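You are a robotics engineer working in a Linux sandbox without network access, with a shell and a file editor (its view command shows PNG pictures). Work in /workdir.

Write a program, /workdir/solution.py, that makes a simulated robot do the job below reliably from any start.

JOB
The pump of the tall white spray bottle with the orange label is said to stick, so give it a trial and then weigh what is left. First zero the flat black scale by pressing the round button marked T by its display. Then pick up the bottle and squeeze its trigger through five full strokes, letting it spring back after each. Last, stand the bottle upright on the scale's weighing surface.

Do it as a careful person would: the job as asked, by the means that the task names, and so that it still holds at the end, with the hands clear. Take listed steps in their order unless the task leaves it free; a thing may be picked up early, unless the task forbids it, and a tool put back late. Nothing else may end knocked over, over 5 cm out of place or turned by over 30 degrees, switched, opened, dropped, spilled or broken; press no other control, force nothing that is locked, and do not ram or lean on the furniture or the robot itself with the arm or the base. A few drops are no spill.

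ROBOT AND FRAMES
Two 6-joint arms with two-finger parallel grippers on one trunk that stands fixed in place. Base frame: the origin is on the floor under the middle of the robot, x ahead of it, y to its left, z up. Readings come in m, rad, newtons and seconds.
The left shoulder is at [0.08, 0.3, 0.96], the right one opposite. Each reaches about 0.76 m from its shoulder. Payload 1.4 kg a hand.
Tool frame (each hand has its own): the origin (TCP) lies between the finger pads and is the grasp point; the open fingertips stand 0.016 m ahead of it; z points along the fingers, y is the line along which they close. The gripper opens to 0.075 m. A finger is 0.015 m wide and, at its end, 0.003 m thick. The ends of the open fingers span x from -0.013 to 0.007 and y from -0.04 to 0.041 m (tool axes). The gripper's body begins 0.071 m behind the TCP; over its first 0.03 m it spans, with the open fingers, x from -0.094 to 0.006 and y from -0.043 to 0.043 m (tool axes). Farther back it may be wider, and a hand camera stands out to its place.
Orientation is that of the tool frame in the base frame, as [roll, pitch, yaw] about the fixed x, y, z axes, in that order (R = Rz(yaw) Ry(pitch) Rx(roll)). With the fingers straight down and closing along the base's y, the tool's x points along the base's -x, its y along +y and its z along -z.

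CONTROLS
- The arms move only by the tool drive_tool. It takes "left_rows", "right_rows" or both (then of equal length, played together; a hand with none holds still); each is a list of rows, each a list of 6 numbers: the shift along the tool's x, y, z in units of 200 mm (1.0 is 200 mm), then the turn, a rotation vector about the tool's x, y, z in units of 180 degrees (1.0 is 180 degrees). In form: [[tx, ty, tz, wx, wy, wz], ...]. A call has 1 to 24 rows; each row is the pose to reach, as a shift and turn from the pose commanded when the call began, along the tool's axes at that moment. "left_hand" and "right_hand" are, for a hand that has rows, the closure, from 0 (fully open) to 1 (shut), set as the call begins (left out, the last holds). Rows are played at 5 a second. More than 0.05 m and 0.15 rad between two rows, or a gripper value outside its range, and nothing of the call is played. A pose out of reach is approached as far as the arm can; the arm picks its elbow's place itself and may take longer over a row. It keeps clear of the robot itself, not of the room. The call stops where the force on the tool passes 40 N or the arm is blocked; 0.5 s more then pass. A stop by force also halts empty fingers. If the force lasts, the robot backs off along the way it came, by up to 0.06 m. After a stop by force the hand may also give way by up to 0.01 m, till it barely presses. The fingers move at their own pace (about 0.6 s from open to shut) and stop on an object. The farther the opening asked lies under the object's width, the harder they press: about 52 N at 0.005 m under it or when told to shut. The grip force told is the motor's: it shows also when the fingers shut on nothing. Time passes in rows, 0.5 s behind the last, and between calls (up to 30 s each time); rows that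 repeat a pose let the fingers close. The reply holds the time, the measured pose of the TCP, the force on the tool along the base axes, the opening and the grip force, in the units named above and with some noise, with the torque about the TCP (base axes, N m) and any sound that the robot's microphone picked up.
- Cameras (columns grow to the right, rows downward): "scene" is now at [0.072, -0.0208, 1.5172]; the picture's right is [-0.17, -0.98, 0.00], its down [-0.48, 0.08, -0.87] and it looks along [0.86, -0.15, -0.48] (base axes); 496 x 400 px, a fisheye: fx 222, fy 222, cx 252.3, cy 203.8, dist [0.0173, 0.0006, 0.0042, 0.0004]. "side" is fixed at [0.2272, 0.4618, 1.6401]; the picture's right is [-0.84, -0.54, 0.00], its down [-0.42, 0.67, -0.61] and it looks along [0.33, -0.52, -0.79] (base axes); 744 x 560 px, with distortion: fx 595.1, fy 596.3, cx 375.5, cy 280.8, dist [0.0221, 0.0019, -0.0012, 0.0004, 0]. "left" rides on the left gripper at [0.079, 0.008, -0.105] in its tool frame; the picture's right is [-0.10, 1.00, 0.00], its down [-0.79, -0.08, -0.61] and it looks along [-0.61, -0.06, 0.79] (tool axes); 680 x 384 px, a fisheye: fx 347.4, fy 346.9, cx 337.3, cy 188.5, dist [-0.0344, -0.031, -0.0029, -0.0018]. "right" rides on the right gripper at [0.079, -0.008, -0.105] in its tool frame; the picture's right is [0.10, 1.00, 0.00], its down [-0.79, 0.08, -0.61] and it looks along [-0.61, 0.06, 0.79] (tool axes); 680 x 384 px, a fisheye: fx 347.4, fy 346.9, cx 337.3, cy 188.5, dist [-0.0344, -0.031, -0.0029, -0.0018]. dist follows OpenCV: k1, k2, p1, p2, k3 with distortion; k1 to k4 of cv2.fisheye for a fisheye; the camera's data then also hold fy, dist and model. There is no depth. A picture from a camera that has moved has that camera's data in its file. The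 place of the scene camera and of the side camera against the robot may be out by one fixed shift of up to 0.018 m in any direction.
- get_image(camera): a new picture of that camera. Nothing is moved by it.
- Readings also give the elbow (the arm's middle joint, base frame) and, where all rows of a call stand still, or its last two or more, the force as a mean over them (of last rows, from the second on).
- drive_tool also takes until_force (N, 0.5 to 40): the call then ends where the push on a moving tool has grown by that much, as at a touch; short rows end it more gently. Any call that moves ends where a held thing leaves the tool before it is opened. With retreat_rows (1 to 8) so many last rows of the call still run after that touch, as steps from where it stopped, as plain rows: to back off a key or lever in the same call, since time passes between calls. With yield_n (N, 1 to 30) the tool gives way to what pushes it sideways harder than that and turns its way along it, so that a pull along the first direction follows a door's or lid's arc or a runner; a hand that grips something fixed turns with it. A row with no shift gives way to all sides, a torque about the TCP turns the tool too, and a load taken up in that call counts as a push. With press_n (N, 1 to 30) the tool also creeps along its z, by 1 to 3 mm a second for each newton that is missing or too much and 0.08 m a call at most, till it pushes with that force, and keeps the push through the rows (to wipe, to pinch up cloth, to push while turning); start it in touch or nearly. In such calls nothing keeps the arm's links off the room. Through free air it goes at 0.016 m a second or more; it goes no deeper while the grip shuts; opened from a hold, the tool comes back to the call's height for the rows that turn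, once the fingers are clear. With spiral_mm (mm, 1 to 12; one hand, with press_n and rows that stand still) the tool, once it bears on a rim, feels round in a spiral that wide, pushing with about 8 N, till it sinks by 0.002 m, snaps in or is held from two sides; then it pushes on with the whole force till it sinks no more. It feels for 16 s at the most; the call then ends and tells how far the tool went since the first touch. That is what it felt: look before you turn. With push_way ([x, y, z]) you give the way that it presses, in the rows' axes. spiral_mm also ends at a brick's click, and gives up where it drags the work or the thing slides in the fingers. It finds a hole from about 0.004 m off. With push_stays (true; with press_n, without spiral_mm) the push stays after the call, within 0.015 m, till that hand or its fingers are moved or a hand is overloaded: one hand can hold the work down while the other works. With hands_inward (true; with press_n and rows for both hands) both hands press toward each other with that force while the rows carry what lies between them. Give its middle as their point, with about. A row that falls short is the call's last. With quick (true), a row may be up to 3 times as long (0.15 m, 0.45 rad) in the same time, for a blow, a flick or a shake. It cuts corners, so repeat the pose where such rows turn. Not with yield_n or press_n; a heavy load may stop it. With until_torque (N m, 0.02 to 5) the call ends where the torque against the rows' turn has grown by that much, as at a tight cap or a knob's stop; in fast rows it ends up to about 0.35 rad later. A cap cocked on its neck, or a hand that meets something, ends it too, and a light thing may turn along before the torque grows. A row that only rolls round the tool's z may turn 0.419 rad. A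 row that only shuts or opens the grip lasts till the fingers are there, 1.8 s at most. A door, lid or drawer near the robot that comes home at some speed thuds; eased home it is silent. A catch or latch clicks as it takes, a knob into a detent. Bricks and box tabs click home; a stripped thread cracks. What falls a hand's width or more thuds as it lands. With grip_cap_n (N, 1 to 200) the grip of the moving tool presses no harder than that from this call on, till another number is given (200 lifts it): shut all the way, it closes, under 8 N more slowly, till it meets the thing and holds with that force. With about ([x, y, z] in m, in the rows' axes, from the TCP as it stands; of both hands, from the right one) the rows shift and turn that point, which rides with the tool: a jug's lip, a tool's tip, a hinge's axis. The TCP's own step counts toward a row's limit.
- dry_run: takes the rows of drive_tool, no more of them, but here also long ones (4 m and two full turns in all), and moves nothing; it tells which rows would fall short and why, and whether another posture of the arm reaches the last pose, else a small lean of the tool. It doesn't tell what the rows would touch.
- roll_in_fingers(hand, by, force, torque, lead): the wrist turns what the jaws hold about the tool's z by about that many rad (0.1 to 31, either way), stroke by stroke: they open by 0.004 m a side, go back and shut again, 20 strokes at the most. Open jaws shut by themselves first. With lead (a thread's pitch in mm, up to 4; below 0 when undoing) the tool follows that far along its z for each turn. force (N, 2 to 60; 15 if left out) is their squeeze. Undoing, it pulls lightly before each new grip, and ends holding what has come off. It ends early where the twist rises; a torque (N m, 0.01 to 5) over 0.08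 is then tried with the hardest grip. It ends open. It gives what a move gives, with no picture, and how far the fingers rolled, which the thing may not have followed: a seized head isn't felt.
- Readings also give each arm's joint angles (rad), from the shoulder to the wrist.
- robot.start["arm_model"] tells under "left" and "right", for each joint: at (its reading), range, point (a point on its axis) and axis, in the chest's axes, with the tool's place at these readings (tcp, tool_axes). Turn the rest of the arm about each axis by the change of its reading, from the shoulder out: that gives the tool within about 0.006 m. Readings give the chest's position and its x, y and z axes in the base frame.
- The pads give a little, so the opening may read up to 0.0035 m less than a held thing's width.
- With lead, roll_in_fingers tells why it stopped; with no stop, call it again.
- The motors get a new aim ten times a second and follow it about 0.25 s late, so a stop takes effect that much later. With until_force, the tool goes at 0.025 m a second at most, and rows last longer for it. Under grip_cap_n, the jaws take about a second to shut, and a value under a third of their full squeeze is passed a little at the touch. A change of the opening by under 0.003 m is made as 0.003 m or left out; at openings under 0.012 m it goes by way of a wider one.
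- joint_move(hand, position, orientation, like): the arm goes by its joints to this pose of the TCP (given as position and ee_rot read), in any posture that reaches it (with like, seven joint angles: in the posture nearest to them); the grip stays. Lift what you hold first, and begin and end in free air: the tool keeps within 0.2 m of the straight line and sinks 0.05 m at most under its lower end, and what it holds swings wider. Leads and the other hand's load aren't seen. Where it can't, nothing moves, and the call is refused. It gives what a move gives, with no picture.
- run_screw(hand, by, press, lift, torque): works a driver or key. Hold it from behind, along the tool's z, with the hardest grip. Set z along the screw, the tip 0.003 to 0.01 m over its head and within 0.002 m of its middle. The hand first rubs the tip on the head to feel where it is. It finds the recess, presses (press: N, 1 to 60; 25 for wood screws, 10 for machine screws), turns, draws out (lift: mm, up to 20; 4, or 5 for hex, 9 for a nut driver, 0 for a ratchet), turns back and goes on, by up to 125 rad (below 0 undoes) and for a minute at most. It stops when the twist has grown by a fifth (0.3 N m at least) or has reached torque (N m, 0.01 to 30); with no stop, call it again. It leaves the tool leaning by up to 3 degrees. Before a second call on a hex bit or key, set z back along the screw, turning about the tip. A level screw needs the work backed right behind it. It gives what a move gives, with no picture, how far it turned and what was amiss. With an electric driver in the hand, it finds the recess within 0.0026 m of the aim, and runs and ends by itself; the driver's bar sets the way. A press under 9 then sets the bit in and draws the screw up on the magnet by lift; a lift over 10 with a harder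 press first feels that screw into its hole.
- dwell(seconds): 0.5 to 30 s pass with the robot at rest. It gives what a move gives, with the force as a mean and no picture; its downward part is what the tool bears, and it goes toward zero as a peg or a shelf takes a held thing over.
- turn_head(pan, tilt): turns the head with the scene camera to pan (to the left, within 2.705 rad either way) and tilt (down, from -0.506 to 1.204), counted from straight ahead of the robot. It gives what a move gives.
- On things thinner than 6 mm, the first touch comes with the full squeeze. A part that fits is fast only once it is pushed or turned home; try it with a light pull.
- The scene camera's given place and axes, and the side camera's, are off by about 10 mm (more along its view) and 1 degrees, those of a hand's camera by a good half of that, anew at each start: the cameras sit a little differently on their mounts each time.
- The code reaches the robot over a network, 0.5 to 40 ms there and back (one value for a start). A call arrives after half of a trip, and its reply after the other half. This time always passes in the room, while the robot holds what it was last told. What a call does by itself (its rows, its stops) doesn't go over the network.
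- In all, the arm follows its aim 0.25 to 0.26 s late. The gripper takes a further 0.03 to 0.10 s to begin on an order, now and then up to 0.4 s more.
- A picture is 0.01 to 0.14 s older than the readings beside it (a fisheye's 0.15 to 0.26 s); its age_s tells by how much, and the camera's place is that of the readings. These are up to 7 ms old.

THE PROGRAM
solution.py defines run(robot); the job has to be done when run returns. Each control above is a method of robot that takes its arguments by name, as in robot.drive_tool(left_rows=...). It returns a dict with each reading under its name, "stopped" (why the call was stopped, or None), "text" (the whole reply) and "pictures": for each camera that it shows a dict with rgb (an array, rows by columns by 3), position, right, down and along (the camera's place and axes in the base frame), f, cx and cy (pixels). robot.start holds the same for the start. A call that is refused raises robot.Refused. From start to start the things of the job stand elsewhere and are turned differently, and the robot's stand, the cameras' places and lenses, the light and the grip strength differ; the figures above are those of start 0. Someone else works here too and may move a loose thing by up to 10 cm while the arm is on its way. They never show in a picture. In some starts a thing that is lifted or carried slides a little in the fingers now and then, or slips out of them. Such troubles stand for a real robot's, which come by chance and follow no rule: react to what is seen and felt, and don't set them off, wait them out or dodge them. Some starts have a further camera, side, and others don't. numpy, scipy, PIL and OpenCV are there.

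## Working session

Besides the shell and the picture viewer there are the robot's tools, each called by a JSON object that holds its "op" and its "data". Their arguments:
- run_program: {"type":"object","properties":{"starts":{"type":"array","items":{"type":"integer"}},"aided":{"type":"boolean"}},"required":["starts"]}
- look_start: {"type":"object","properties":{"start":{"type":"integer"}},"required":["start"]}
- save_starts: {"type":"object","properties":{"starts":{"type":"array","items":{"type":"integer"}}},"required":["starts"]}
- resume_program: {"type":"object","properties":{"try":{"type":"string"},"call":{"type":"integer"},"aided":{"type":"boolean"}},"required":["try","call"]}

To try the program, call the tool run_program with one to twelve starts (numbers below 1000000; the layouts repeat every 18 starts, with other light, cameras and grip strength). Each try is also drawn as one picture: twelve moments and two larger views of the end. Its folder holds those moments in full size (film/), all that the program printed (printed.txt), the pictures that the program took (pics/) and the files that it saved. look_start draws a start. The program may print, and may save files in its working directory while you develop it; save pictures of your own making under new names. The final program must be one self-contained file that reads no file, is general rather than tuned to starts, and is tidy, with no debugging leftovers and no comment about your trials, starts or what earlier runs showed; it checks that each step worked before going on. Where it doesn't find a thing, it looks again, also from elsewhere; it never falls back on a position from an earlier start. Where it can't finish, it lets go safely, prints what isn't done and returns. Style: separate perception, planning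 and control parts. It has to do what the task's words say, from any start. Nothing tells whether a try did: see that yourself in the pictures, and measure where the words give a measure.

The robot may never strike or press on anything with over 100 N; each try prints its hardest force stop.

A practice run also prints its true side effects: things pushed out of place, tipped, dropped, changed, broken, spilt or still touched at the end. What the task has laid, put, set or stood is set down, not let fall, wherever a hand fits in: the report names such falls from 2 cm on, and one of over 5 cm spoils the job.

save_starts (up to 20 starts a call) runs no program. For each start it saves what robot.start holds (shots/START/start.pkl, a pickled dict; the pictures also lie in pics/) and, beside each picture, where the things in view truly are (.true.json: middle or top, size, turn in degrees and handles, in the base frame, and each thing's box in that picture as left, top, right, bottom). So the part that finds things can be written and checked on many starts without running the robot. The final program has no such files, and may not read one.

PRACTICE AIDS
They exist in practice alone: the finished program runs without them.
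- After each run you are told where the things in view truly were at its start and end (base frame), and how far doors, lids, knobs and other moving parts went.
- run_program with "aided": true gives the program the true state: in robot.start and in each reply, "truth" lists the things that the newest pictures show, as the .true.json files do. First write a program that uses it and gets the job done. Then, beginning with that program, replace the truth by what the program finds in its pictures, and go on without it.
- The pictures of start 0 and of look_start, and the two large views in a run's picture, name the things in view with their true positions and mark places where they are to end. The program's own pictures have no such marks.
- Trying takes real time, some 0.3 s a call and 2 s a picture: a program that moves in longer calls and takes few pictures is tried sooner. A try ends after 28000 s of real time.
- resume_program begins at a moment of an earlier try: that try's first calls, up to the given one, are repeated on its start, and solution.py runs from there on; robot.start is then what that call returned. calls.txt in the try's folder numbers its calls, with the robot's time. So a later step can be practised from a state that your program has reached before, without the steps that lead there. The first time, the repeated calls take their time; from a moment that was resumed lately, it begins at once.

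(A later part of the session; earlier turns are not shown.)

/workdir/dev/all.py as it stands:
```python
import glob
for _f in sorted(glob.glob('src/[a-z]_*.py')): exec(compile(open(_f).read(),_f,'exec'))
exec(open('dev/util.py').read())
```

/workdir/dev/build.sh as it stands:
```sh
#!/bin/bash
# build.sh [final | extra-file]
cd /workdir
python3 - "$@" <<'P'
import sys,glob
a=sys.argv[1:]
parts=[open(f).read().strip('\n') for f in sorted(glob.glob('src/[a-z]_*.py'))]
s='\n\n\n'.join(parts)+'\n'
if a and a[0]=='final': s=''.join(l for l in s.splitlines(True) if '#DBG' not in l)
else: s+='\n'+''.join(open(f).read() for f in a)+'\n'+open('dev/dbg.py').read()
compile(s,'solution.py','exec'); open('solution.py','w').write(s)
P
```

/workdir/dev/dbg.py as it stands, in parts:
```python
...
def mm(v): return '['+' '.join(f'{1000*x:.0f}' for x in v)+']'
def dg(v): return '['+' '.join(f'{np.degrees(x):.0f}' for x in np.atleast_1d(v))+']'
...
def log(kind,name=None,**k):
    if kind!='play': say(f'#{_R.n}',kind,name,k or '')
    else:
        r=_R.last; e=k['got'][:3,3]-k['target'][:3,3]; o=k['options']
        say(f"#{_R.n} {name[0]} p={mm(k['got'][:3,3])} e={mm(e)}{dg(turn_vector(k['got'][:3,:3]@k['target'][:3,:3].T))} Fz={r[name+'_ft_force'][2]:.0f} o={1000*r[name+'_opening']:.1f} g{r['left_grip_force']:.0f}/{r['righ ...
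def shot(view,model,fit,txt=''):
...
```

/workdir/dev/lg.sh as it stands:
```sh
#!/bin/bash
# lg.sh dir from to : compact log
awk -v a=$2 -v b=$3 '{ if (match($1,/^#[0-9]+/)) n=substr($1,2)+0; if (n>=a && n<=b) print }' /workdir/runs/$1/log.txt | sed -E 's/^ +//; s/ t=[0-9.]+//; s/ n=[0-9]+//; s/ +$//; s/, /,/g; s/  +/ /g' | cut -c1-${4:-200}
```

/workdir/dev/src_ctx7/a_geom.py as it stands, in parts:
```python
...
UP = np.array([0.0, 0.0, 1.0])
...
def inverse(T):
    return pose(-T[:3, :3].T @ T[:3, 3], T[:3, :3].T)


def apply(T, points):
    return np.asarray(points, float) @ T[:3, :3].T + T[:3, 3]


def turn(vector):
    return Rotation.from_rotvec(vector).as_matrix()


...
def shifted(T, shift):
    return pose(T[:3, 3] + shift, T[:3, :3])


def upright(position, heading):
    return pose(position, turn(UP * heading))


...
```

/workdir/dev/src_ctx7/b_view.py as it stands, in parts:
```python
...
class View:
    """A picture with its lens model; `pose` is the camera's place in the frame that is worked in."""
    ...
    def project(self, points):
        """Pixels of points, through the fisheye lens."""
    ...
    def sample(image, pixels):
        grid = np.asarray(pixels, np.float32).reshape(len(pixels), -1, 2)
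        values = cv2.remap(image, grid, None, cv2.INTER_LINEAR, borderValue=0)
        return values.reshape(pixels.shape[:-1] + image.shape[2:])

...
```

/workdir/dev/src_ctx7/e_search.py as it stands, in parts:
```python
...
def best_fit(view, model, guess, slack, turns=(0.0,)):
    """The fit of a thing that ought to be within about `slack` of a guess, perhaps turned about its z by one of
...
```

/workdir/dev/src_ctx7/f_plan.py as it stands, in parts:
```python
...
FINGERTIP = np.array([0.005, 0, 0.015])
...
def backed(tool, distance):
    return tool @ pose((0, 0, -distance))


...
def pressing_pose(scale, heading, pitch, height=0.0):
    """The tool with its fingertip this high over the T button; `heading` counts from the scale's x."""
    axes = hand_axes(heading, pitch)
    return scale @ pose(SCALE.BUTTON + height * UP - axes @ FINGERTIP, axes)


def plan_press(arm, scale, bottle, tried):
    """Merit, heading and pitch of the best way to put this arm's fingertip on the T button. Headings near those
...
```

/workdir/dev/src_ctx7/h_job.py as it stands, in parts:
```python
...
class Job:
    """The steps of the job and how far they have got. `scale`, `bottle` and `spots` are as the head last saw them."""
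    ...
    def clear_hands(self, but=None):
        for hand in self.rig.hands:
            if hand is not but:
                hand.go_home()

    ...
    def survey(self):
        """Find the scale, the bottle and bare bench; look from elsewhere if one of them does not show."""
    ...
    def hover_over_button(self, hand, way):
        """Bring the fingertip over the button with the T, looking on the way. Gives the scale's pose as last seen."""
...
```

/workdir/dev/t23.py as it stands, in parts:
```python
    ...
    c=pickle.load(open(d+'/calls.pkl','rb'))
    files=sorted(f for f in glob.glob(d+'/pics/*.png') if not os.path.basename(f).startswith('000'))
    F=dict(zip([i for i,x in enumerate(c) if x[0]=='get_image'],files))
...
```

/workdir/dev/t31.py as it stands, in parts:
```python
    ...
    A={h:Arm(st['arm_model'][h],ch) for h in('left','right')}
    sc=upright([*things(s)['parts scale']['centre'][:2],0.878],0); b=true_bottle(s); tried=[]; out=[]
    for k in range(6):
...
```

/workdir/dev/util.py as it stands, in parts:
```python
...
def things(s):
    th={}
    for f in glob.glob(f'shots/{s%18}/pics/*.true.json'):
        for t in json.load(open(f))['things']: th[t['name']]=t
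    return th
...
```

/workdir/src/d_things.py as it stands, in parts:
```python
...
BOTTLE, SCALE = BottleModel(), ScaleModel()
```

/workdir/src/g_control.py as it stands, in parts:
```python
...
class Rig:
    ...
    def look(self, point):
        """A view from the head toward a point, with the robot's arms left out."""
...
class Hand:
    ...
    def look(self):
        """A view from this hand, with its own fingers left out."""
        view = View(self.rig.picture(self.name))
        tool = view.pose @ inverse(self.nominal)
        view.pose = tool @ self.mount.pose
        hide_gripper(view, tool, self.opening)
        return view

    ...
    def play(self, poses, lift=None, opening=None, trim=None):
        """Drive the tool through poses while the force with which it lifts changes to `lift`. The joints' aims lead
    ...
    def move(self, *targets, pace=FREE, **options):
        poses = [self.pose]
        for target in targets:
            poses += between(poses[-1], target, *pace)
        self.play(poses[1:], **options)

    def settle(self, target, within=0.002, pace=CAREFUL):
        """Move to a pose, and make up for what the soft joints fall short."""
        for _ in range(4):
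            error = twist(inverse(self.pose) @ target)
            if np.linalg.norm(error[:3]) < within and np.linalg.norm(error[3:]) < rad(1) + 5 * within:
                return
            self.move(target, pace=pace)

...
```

View /workdir/v/a.png

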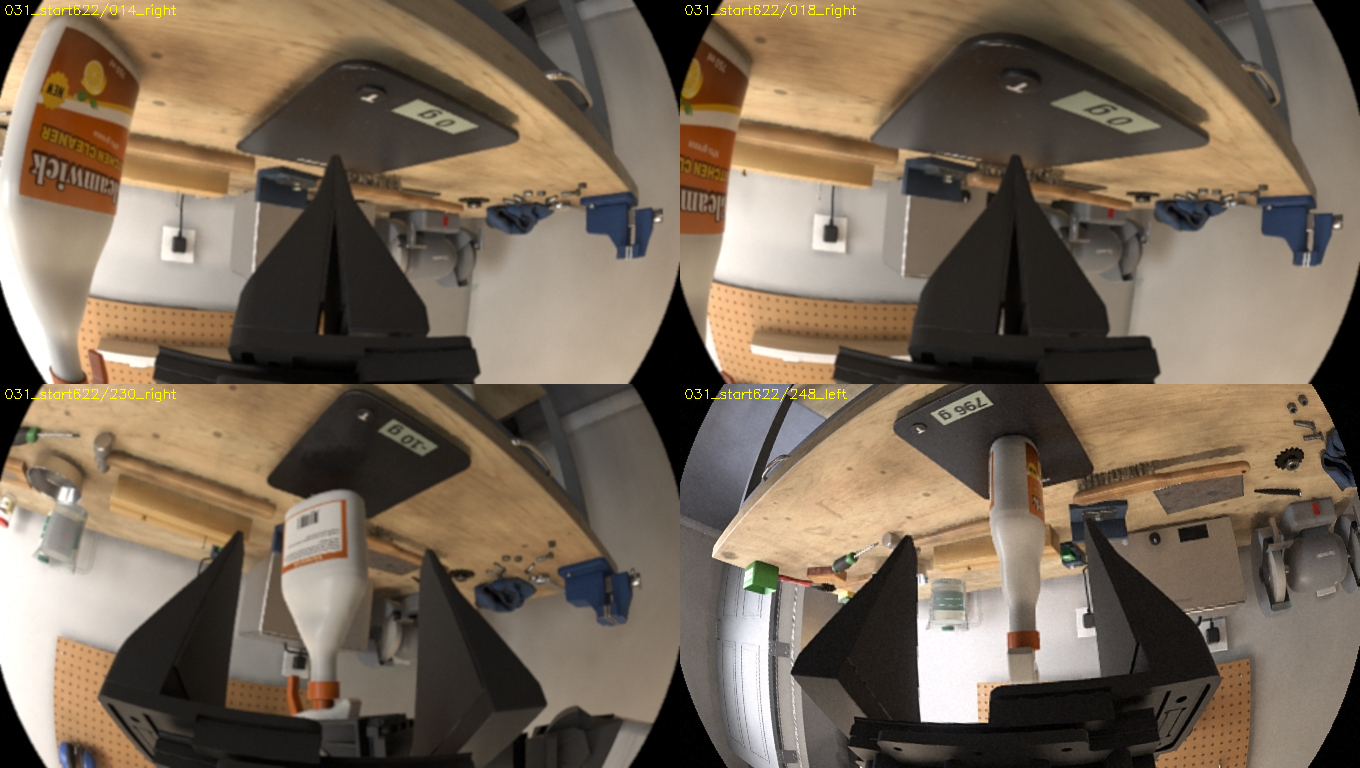

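```bash
cd /workdir && cat dev/stub.py; cat dev/dbg.py; cat runs/031_start622/pics/018_right.json; ls runs | tr '\n' ' '
```

```text
exec(open('dev/all.py').read())
def log(*a,**k): pass
def shot(*a,**k): pass
def mm(v): return '['+' '.join(f'{1000*x:.0f}' for x in v)+']'
def dg(v): return '['+' '.join(f'{np.degrees(x):.0f}' for x in np.atleast_1d(v))+']'
def _truth(): return ''
import pickle as _pk, time as _tm, traceback as _tb
_F=open('log.txt','w')
np.set_printoptions(precision=4,suppress=True,linewidth=200)
def say(*a): print(*a,file=_F,flush=True)
def mm(v): return '['+' '.join(f'{1000*x:.0f}' for x in v)+']'
def dg(v): return '['+' '.join(f'{np.degrees(x):.0f}' for x in np.atleast_1d(v))+']'
def _truth():
    tr={t['name']:t for t in _R.all[-1][2].get('truth',[])}; o=''
    if 'spray bottle' in tr:
        t=tr['spray bottle']; o+=f" TRUE {mm(t['centre'][:2])} y{(t['yaw']+360)%360-180:.0f} t{t['tilt']} f{1000*t['foot_top_z'][0]-860:.0f}"
    if abs(tr.get('spray bottle trigger',{}).get('now',0))>0.3: o+=f" trig {tr['spray bottle trigger']['now']}"
    return o
def log(kind,name=None,**k):
    if kind!='play': say(f'#{_R.n}',kind,name,k or '')
    else:
        r=_R.last; e=k['got'][:3,3]-k['target'][:3,3]; o=k['options']
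        say(f"#{_R.n} {name[0]} p={mm(k['got'][:3,3])} e={mm(e)}{dg(turn_vector(k['got'][:3,:3]@k['target'][:3,:3].T))} Fz={r[name+'_ft_force'][2]:.0f} o={1000*r[name+'_opening']:.1f} g{r['left_grip_force']:.0f}/{r['right_grip_force']:.0f} {o or ''} {r['stopped'] or ''}",*[l for l in r['text'].split('\n') if 'hear' in l.lower() or 'short' in l.lower()])
def shot(view,model,fit,txt=''):
    z=1.5; im=cv2.resize(np.clip(view.rgb,0,255).astype(np.uint8)[...,::-1],None,fx=z,fy=z,interpolation=cv2.INTER_CUBIC)
    pts,px,ac,k,l=outline_in(view,model,fit.pose)
    col={1:(0,255,0),2:(255,0,255),3:(255,255,0),4:(0,200,0)}
    for p,kk in zip(px,k): cv2.circle(im,tuple(np.round(((p+.5)*z-.5)*8).astype(int)),9,col[kk],-1,cv2.LINE_AA,3)
    if im.shape[1]>900: im=im[::-1,::-1].copy()
    t=f'#{_R.n} {txt} {fit.match:.2f}'; cv2.putText(im,t,(3,28),0,1,(0,0,0),5); cv2.putText(im,t,(3,28),0,1,(0,255,255),2)
    cv2.imwrite(f'fit_{_R.n:03d}_{txt.split(" ")[0]}.jpg',im,[cv2.IMWRITE_JPEG_QUALITY,85])
    T=fit.pose; say(f"#{_R.n} SEE {txt} m={fit.match:.2f} s={fit.support:.0f} {mm(apply(T,model.pivot))} up{dg(T[:2,2])} h{dg(heading_of(T[:3,0]))}"+(_truth() if model is BOTTLE else ''))
class _Spy:
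    def __init__(s,robot): s.r=robot; s.start=robot.start; s.Refused=robot.Refused; s.n=0; s.last=robot.start; s.all=[('start',{},{x:y for x,y in robot.start.items() if x!='pictures'})]
    def __getattr__(s,k):
        f=getattr(s.r,k)
        def g(**a):
            s.n+=1; rep=f(**a)
            if 't' in rep: s.last=rep
            s.all.append((k,a,{x:y for x,y in rep.items() if x!='pictures'}))
            return rep
        return g
_run=run
def run(robot):
    global _R
    _R=_Spy(robot); t=_tm.process_time()
    try: _run(_R)
    except Exception as e: say(_tb.format_exc()); print('EXC',repr(e)[:200])
    finally:
        _pk.dump(_R.all,open('calls.pkl','wb')); print(f'calls {_R.n} t={_R.last["t"]:.0f} cpu={_tm.process_time()-t:.0f}')
{"position": [0.4679, -0.0722, 0.9414], "right": [-0.5808, 0.8089, -0.0911], "down": [-0.0246, 0.0944, 0.9952], "along": [0.8137, 0.5802, -0.0349], "f": 347.4, "cx": 337.3, "cy": 188.5, "fy": 346.9, "dist": [-0.0344, -0.031, -0.0029, -0.0018], "model": "fisheye", "age_s": 0.221}002_start2 003_start0 003_start17 003_start3 003_start4 003_start5 003_start9 004_start0 004_start7 005_start0 005_start7 006_start0 007_start0 007_start1 008_start2 008_start3 008_start5 009_start0 009_start13 009_start4 009_start7 009_start8 010_start13 010_start4 010_start7 011_start109 011_start110 011_start111 011_start114 011_start120 011_start125 012_start113 012_start117 012_start118 012_start122 013_start201 013_start206 014_start219 014_start224 015_start306 015_start307 015_start308 015_start310 015_start311 015_start312 015_start313 015_start315 015_start316 016_start315 017_start313 017_start315 018_start399 018_start404 018_start407 018_start408 018_start409 018_start410 018_start411 018_start412 018_start413 019_start404 020_start404 021_start404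 022_start408 023_start411 024_start113 024_start118 024_start315 024_start404 024_start409 024_start413 025_start118 026_start413 027_start404 028_start404 029_start504 029_start505 029_start506 029_start508 029_start510 029_start511 029_start515 029_start517 029_start518 029_start520 030_start13 030_start17 030_start504 031_start612 031_start613 031_start614 031_start615 031_start616 031_start617 031_start618 031_start619 031_start620 031_start621 031_start622 031_start623 
```

```bash
cd /workdir && cat dev/all.py; cat > dev/t32.py <<'P'
# rectified displays of runs: last picture before the press, and the last hand picture
exec(open('dev/stub.py').read())
import sys,glob,json,os
def pic(f):
    d=json.load(open(f[:-4]+'.json')); d['rgb']=cv2.imread(f)[...,::-1]; return d
def rect(view,T,rgb):
    ys,xs=np.meshgrid(np.linspace(0.036,-0.068,208),np.linspace(-0.070,-0.103,66))
    px=view.project(apply(T,np.stack([xs,ys,np.full_like(xs,0.001)],-1))).astype(np.float32)
    return cv2.remap(rgb,px,None,cv2.INTER_CUBIC)
tiles=[]
for d in sorted(sum([glob.glob('runs/'+a) for a in sys.argv[1:]],[])):
    n=int(d.split('start')[1]); c=things(n%18)['parts scale']['centre']; g=upright([c[0],c[1],0.878],0)
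    fs=[f for f in sorted(glob.glob(d+'/pics/*.png')) if 'left' in f or 'right' in f]
    p=pic(fs[-1]); v=View(p); fit=best_fit(v,SCALE,g,0.05)
    t=rect(v,fit.pose,np.ascontiguousarray(p['rgb']))[...,::-1].copy()
    t=np.vstack([np.zeros((14,208,3),np.uint8),t]); cv2.putText(t,f'{d[5:]} {fit.match:.2f}',(2,11),0,0.4,(0,255,255),1); tiles.append(t)
while len(tiles)%6: tiles.append(np.zeros_like(tiles[0]))
cv2.imwrite('v/a.png',np.vstack([np.hstack(tiles[i:i+6]) for i in range(0,len(tiles),6)]))
P
rm -f v/a.png; time python3 dev/t32.py '018*' '024*' '029*' '030*' '031*'
```

```text
import glob
for _f in sorted(glob.glob('src/[a-z]_*.py')): exec(compile(open(_f).read(),_f,'exec'))
exec(open('dev/util.py').read())
real	0m36.305s
user	1m7.185s
sys	0m1.203s
```

View /workdir/v/a.png

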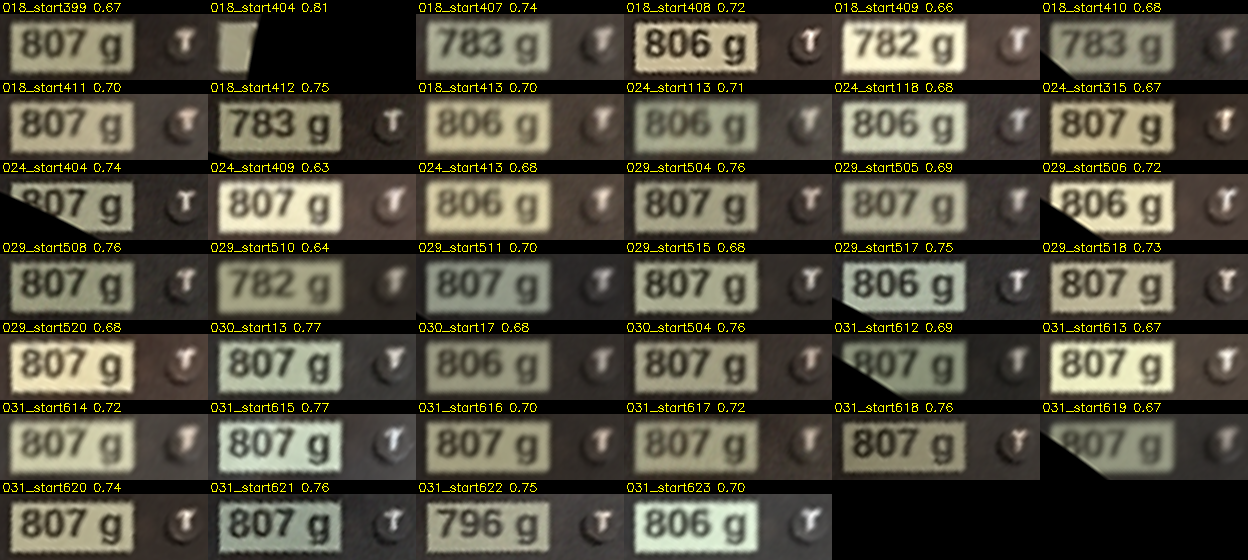

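```bash
cd /workdir && cat > dev/t33.py <<'P'
# rectified displays over time in runs
exec(open('dev/t32.py').read().split('tiles=[]')[0])
rows=[]
for d in sys.argv[1:]:
    n=int(d.split('start')[1]); c=things(n%18)['parts scale']['centre']; g=upright([c[0],c[1],0.878],0)
    fs=[f for f in sorted(glob.glob('runs/'+d+'/pics/*.png')) if ('left' in f or 'right' in f) and '/000' not in f]
    tiles=[]
    for f in fs[2:7]+fs[-5:]:
        p=pic(f); v=View(p)
        px=v.project(apply(g,SCALE.DISPLAY))
        if not (v.sample(v.free,px)>0.99).all(): continue
        fit=best_fit(v,SCALE,g,0.04)
        if fit.match<0.5: continue
        t=rect(v,fit.pose,np.ascontiguousarray(p['rgb']))[...,::-1].copy()
        t=np.vstack([np.zeros((14,208,3),np.uint8),t]); cv2.putText(t,f'{d[:3]}_{n} {f.split("/")[-1][:5]} {fit.match:.2f}',(2,11),0,0.4,(0,255,255),1); tiles.append(t)
    tiles=tiles[:3]+tiles[3:][-4:]
    while len(tiles)<7: tiles.append(np.zeros((80,208,3),np.uint8))
    rows.append(np.hstack(tiles))
cv2.imwrite('v/a.png',np.vstack(rows))
P
rm -f v/a.png; time python3 dev/t33.py 018_start407 018_start409 024_start409 018_start410 018_start412 029_start510 031_start622 031_start621; for r in 018_start407 018_start409 024_start409 029_start510; do echo $r; dev/lg.sh $r 8 26 150 | grep -v scene | grep -v bottle; done
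```

```text
018_start407
#8 press left[-60 50]
#9 r p=[335 -301 1057] e=[5 -1 7][-0 -1 0] Fz=1 o=75.0
#10 l p=[490 102 944] e=[1 5 2][-0 -1 1] Fz=-2 o=0.0
#11 SEE scale m=0.71 s=972 [535 33 889] up[-4 0] h[0]
#11 offset [18 -16]
#11 mark 1.0016222
#12 l p=[527 36 933] e=[-2 -2 -0][-0 0 -1] Fz=-1 o=0.0
#13 l p=[529 37 933] e=[-0 -1 -0][0 -0 -1] Fz=-0 o=0.0
#14 SEE scale m=0.72 s=813 [532 30 887] up[-4 1] h[1]
#14 offset [16 -18]
#14 mark 1.182998
#15 l p=[529 36 915] e=[2 1 1][0 -0 0] Fz=2 o=0.0
#16 l p=[528 36 913] e=[1 0 -1][0 -0 0] Fz=0 o=0.0
#17 SEE scale m=0.64 s=1056 [530 30 889] up[-3 1] h[0]
#17 offset [13 -18]
#17 mark 1.0021219
#18 l p=[526 36 909] e=[-0 -0 2][0 -0 1] Fz=1 o=0.0
#19 l p=[526 35 908] e=[-0 -1 1][0 -0 0] Fz=0 o=0.0
#20 l p=[526 36 904] e=[-1 -0 1][-0 0 -0] Fz=5 o=0.0 L-3.0 lag0.075 heard: click
#21 l p=[525 35 902] e=[-1 -0 -1][-0 0 -0] Fz=7 o=0.0 L-7.0 lag0.160
#22 l p=[526 34 905] e=[-0 -1 2][-0 0 -0] Fz=3 o=0.0
#23 l p=[504 68 971] e=[-1 -2 -16][0 2 -0] Fz=-1 o=0.0
#24 l p=[330 301 1061] e=[0 1 11][0 -2 -1] Fz=2 o=75.0
018_start409
#8 press left[-57 40]
#9 r p=[336 -298 1057] e=[6 2 7][-1 -2 0] Fz=2 o=75.0
#10 l p=[550 99 932] e=[-3 -1 4][0 -1 1] Fz=-2 o=0.0
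#11 SEE scale m=0.70 s=1008 [583 40 879] up[-0 0] h[-1]
#11 offset [-3 -11]
#11 mark 0.7818656
#12 l p=[579 47 924] e=[0 -0 2][0 -0 -1] Fz=-2 o=0.0
#13 SEE scale m=0.68 s=905 [584 40 879] up[-0 0] h[-1]
#13 offset [-2 -11]
#13 mark 0.9964309
#14 l p=[581 45 908] e=[2 -2 3][-0 -1 -1] Fz=2 o=0.0
#15 l p=[579 47 902] e=[-0 -0 -2][-0 0 -0] Fz=1 o=0.0
#16 l p=[579 48 902] e=[0 0 -3][0 0 0] Fz=0 o=0.0
#17 l p=[579 48 902] e=[0 0 -3][0 0 0] Fz=0 o=0.0
#18 SEE scale m=0.61 s=1270 [583 41 880] up[-0 0] h[-1]
#18 offset [-3 -10]
#18 mark 0.6805253
#19 l p=[579 48 898] e=[0 -0 -0][-0 -0 0] Fz=-0 o=0.0
#20 l p=[576 49 894] e=[-2 1 1][0 1 0] Fz=4 o=0.0 L-3.0 lag0.072 heard: click
#21 l p=[575 49 893] e=[-3 1 -1][0 1 0] Fz=6 o=0.0 L-7.0 lag0.164
#22 l p=[579 47 897] e=[0 -1 4][-0 -0 -0] Fz=1 o=0.0
#23 l p=[553 86 962] e=[-1 -1 -10][0 1 0] Fz=-1 o=0.0
#24 l p=[330 297 1057] e=[0 -2 7][0 -1 -1] Fz=1 o=75.0
024_start409
#8 press left[-57 40]
#9 r p=[335 -298 1055] e=[5 2 5][0 -1 0] Fz=1 o=75.0 g0/0
#10 l p=[550 97 932] e=[-4 -2 4][0 -1 1] Fz=-2 o=0.0 g42/0
#11 SEE scale m=0.70 s=1010 [583 40 879] up[-0 0] h[-1]
#11 offset [-3 -10]
#11 mark 0.72884417
#12 l p=[580 49 924] e=[1 1 2][-0 -1 -0] Fz=-1 o=0.0 g42/0
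#13 l p=[579 46 922] e=[1 -1 -0][0 0 -0] Fz=-1 o=0.0 g42/0
#14 SEE scale m=0.67 s=959 [583 40 879] up[-0 0] h[-1]
#14 offset [-3 -11]
#14 mark 0.97410774
#15 l p=[580 46 910] e=[2 -2 5][0 0 0] Fz=2 o=0.0 g42/0
#16 l p=[578 48 899] e=[-1 1 -6][0 1 0] Fz=1 o=0.0 g42/0
#17 l p=[578 47 900] e=[-1 0 -4][0 0 0] Fz=-0 o=0.0 g42/0
#18 l p=[578 47 900] e=[-1 -0 -4][0 0 0] Fz=-1 o=0.0 g42/0
#19 SEE scale m=0.59 s=1230 [583 42 881] up[-0 0] h[-1]
#19 offset [-3 -9]
#19 mark 0.55299425
#20 l p=[579 48 901] e=[0 -1 3][-0 0 0] Fz=-1 o=0.0 g42/0
#21 l p=[579 48 899] e=[0 -0 1][-0 -0 0] Fz=0 o=0.0 g42/0
#22 l p=[578 50 895] e=[-1 1 1][0 0 0] Fz=3 o=0.0 g42/0 L-3.0 lag0.067 heard: click
#23 l p=[578 50 893] e=[-1 1 -1][0 0 -0] Fz=6 o=0.0 g42/0 L-7.0 lag0.167
#24 l p=[581 49 897] e=[2 -0 3][-0 -1 -0] Fz=-1 o=0.0 g42/0
#25 l p=[552 88 962] e=[-3 1 -11][0 1 -0] Fz=-2 o=0.0 g42/0
#26 l p=[333 298 1061] e=[3 -2 11][0 -2 -0] Fz=1 o=75.0 g0/0
029_start510
#8 press right[32 50]
#9 r p=[335 -298 1056] e=[5 2 7][0 -1 1] Fz=2 o=75.1 g0/0
#10 r p=[479 -52 949] e=[-2 -4 0][-0 0 -1] Fz=-2 o=0.0 g0/42
#11 SEE scale m=0.73 s=710 [532 4 881] up[1 -3] h[0]
#11 offset [4 22]
#11 mark 1.1819091
#12 r p=[528 -2 927] e=[1 -1 2][-0 -0 0] Fz=-0 o=0.0 g0/42
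#13 r p=[528 -0 927] e=[0 1 1][0 0 -0] Fz=0 o=0.0 g0/43
#14 SEE scale m=0.75 s=985 [531 2 880] up[1 -3] h[0]
#14 offset [4 21]
#14 mark 1.2142494
#15 r p=[527 -2 910] e=[-0 1 3][0 -0 -0] Fz=1 o=0.0 g0/42
#16 r p=[527 -2 906] e=[-0 0 -1][-0 0 0] Fz=2 o=0.0 g0/42
#17 SEE scale m=0.69 s=887 [533 -1 880] up[1 -3] h[0]
#17 offset [5 18]
#17 mark 1.0375237
#18 r p=[528 -3 900] e=[-0 2 1][0 0 0] Fz=4 o=0.0 g0/42
#19 r p=[527 -3 896] e=[-1 1 1][0 -0 0] Fz=3 o=0.0 g0/42 L-3.0 lag0.087 heard: click
#20 r p=[527 -4 895] e=[-1 1 0][0 -0 0] Fz=8 o=0.0 g0/42 L-7.0 lag0.180
#21 r p=[528 -3 898] e=[-1 2 3][0 -0 0] Fz=2 o=0.0 g0/42
#22 r p=[495 -28 961] e=[-1 0 -19][-1 1 0] Fz=-2 o=0.0 g0/42
#23 r p=[330 -300 1060] e=[-0 -0 10][0 -1 -0] Fz=1 o=75.1 g0/0
#26 r p=[442 -240 1058] e=[-5 -3 -6][-0 1 -1] Fz=-2 o=75.1 g0/0
real	0m48.617s
user	1m19.196s
sys	0m0.910s
```

View /workdir/v/a.png

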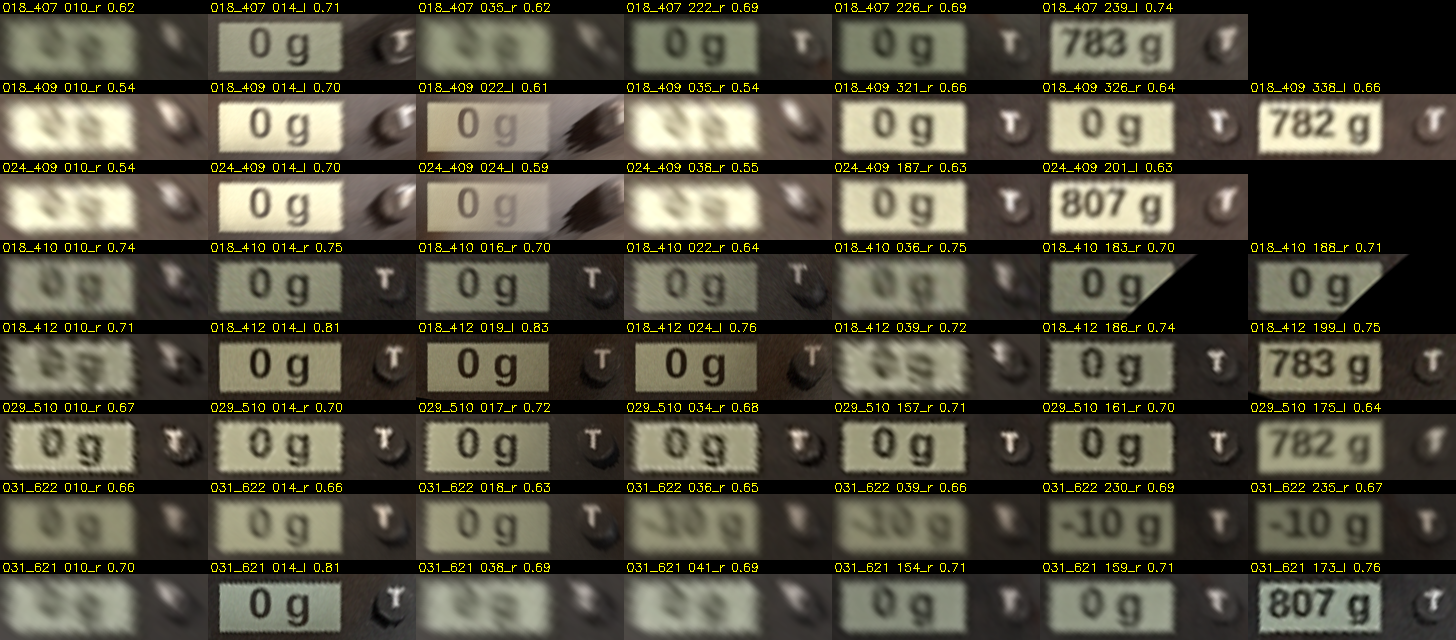

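```bash
cd /workdir && for r in 018_start407 018_start409 018_start410 018_start412 029_start510 018_start408 018_start411 018_start399 029_start505 029_start506 029_start511 024_start409; do echo "== $r: $(grep -c STROKE runs/$r/log.txt) strokes, $(grep -c 'heard: click' runs/$r/log.txt) clicks, $(grep -c thud runs/$r/log.txt) thuds, $(grep -c SETBACK runs/$r/log.txt) setbacks; $(grep STROKE runs/$r/log.txt | awk '{printf "%s ", $4}') $(grep -E 'SEE (bottle|scale)' runs/$r/log.txt | tail -2 | sed -E 's/#[0-9]+ SEE //; s/ m=.* s=[0-9]+//' | tr '\n' ' ')"; done; dev/lg.sh 029_start510 135 175 150 | grep -v scene; python3 - <<'P'
import json
t=json.load(open('/workdir/shots/0/pics/000_scene.true.json')) if __import__('os').path.exists('/workdir/shots/0/pics/000_scene.true.json') else None
print([x for x in (t if isinstance(t,list) else t.get('things',t)) if 'spray' in str(x) or 'scale' in str(x)] if t else __import__('os').listdir('/workdir/shots/0/pics'))
P
```

```text
== 018_start407: 5 strokes, 6 clicks, 0 thuds, 1 setbacks; 0.0524 0.0524 0.052 0.052 0.0517  bottle [637 103 1102] up[-3 0] h[-17] scale [545 39 897] up[-3 -0] h[1] 
== 018_start409: 5 strokes, 6 clicks, 0 thuds, 3 setbacks; 0.0521 0.0521 0.0522 0.0521 0.0521  bottle [688 102 1075] up[-2 1] h[-17] scale [582 44 876] up[0 -0] h[-1] 
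== 018_start410: 5 strokes, 6 clicks, 0 thuds, 0 setbacks; 0.0524 0.0527 0.0524 0.0524 0.052  bottle [636 60 1072] up[2 3] h[-18] scale [530 -13 880] up[2 2] h[2] 
== 018_start412: 5 strokes, 6 clicks, 0 thuds, 0 setbacks; 0.0525 0.0525 0.0525 0.0525 0.0525  bottle [681 151 1074] up[0 -1] h[-9] scale [582 98 874] up[0 -2] h[-1] 
== 029_start510: 5 strokes, 6 clicks, 0 thuds, 0 setbacks; 0.0517 0.052 0.0524 0.0517 0.052  bottle [637 62 1087] up[-0 6] h[-17] scale [538 -23 895] up[1 5] h[3] 
== 018_start408: 5 strokes, 6 clicks, 0 thuds, 0 setbacks; 0.0525 0.051 0.0522 0.0525 0.0522  bottle [736 110 1073] up[1 -1] h[-15] scale [636 48 874] up[1 -1] h[1] 
== 018_start411: 5 strokes, 6 clicks, 0 thuds, 0 setbacks; 0.0521 0.0521 0.0526 0.0524 0.0529  bottle [687 44 1071] up[-1 -3] h[-25] scale [580 -1 866] up[-1 -4] h[-4] 
== 018_start399: 5 strokes, 6 clicks, 0 thuds, 0 setbacks; 0.0523 0.0523 0.0514 0.0523 0.0526  bottle [683 153 1082] up[-0 3] h[-8] scale [583 82 887] up[0 2] h[0] 
== 029_start505: 5 strokes, 6 clicks, 0 thuds, 0 setbacks; 0.052 0.0519 0.052 0.0517 0.052  bottle [683 104 1095] up[-2 6] h[-18] scale [590 24 900] up[-1 5] h[1] 
== 029_start506: 5 strokes, 6 clicks, 0 thuds, 1 setbacks; 0.0522 0.0522 0.0519 0.0524 0.0524  bottle [634 108 1045] up[4 1] h[-19] scale [519 46 856] up[5 0] h[0] 
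== 029_start511: 5 strokes, 6 clicks, 0 thuds, 0 setbacks; 0.0524 0.0523 0.0481 0.0526 0.0522  bottle [684 53 1056] up[2 2] h[-23] scale [566 -9 864] up[4 1] h[-2] 
== 024_start409: 5 strokes, 6 clicks, 0 thuds, 1 setbacks; 0.0517 0.0517 0.0521 0.0524 0.0524  bottle [689 97 1075] up[-1 1] h[-17] scale [583 42 876] up[0 -0] h[-1] 
#135 l p=[630 59 1151] e=[-1 0 4][0 -0 -0] Fz=-8 o=23.8 g28/0 L7.5 lag0.265
#136 l p=[632 58 1137] e=[1 0 -2][1 1 -0] Fz=5 o=23.8 g28/0 L-2.0 lag0.068
#137 l p=[633 58 1119] e=[1 -0 -18][1 2 0] Fz=2 o=75.1 g0/0 L-2.0 lag0.023
#138 l p=[527 101 1094] e=[5 -0 -14][1 2 -0] Fz=-0 o=75.1 g0/0
#139 l p=[329 300 1049] e=[-2 0 -1][0 -1 0] Fz=-5 o=75.1 g0/0
#140 r p=[330 -299 1051] e=[-0 1 1][0 1 0] Fz=3 o=74.8 g0/0
#143 l p=[454 129 1083] e=[-0 3 2][0 -0 1] Fz=-3 o=75.1 g0/0
#144 SEE bottle m=0.35 s=284 [631 57 1089] up[2 5] h[-17]
#145 l p=[418 143 1082] e=[0 0 0][-0 -0 -0] Fz=-4 o=75.1 g0/0
#146 SEE bottle m=0.38 s=304 [637 62 1087] up[-0 6] h[-17]
#146 SEE scale m=0.68 s=548 [538 -23 895] up[1 5] h[3]
#146 on pan [-2 5 3][1 -19]
#147 l p=[331 298 1053] e=[1 -2 3][-0 1 -0] Fz=3 o=75.1 g0/0
[{'name': 'parts scale tare button', 'centre': [0.579, 0.045, 0.879], 'handles': [[0.579, 0.045, 0.881]], 'moves': 'slides', 'axis': [0.0, 0.0, -1.0], 'now': -0.0, 'shut_open': [0.0, 0.002]}, {'name': 'spray bottle', 'centre': [0.587, -0.079, 0.995], 'size': [0.111, 0.058, 0.27], 'yaw': 82.0, 'tilt': 0, 'foot_top_z': [0.86, 1.13], 'box': [230, 233, 265, 298]}, {'name': 'spray bottle trigger', 'centre': [0.582, -0.116, 1.085], 'handles': [[0.581, -0.123, 1.08]], 'moves': 'turns', 'axis': [0.99, -0.13, 0.0], 'pivot': [0.582, -0.112, 1.108], 'now': -0.0, 'shut_open': [0.0, 20.0]}, {'name': 'parts scale pan', 'top': [0.683, 0.1, 0.878], 'size': [0.146, 0.14], 'yaw': -90.0},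 {'name': 'parts scale', 'centre': [0.665, 0.1, 0.869], 'size': [0.17, 0.22, 0.018], 'yaw': -90.0, 'tilt': 0, 'foot_top_z': [0.86, 0.878], 'box': [171, 256, 222, 307]}]
```

```bash
cd /workdir && cat > dev/x_press.py <<'P'
def _zero(self):
    plans = {hand: plan_press(hand.arm, self.scale, self.bottle, self.presses) for hand in self.rig.hands}
    hand = max(plans, key=plans.get)
    way, clicks = plans[hand][1:], self.rig.clicks
    log('press', hand.name + dg(way))
    self.clear_hands()
    scale = self.hover_over_button(hand, way)
    def peek(tag):
        view = hand.look(); fit = best_fit(view, SCALE, scale, 0.01); shot(view, SCALE, fit, 'scale')
        tip = apply(inverse(fit.pose), apply(hand.pose, FINGERTIP)) - SCALE.BUTTON
        old = apply(inverse(scale), apply(hand.pose, FINGERTIP)) - SCALE.BUTTON
        R = turn(UP * way[0])
        log('TIP', f'{tag} seen{mm(tip @ R)} believed{mm(old @ R)} m{fit.match:.2f}')
    for height in (0.012, 0.004):
        hand.settle(pressing_pose(scale, *way, height))
    peek('low')
    touch, trim = pressing_pose(scale, *way), hand.trim
    for force in (3, 6, 10, 16, 25):
        hand.play([touch] * 4, lift=-force, trim=trim)
        if self.rig.clicks > clicks:
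            hand.play([touch] * 4, lift=-force - 4, trim=trim)
            break
    peek('down')
    hand.play([touch] * 4, lift=0, trim=trim)
    hand.move(backed(shifted(touch, 0.04 * UP), 0.06), pace=hand.CAREFUL, trim=trim)
    peek('after')
def run(robot):
    job = Job(robot); job.survey(); _zero(job)
P
dev/build.sh dev/x_press.py; python3 - <<'P'
import re,glob,numpy as np
out=[]
for d in sorted(glob.glob('/workdir/runs/018*')+glob.glob('/workdir/runs/024*')+glob.glob('/workdir/runs/029*')+glob.glob('/workdir/runs/015*')):
    L=open(d+'/log.txt').read().split('heard: click')[0].split(' press ')[-1]
    h=np.radians(float(re.match(r'\w+\[(-?\d+)',L).group(1)))
    E=np.array([list(map(float,m.split())) for m in re.findall(r'SEE scale m=\S+ s=\d+ \[([^\]]+)\]',L)])
    if len(E)>=3:
        R=np.array([[np.cos(h),-np.sin(h),0],[np.sin(h),np.cos(h),0],[0,0,1]])
        out.append(np.r_[(E[1]-E[0])@R,(E[-1]-E[1])@R])
out=np.array(out); np.set_printoptions(precision=1,suppress=True)
print(len(out),'mean',out.mean(0),'sd',out.std(0),'min',out.min(0),'max',out.max(0))
P
```

```text
34 mean [-0.5  0.3  0.1 -0.7  0.5  0.5] sd [1.3 2.4 2.6 1.  1.6 0.7] min [-2.8 -4.1 -5.  -2.6 -3.6 -1. ] max [2.5 5.3 7.  1.7 3.3 2. ]
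```

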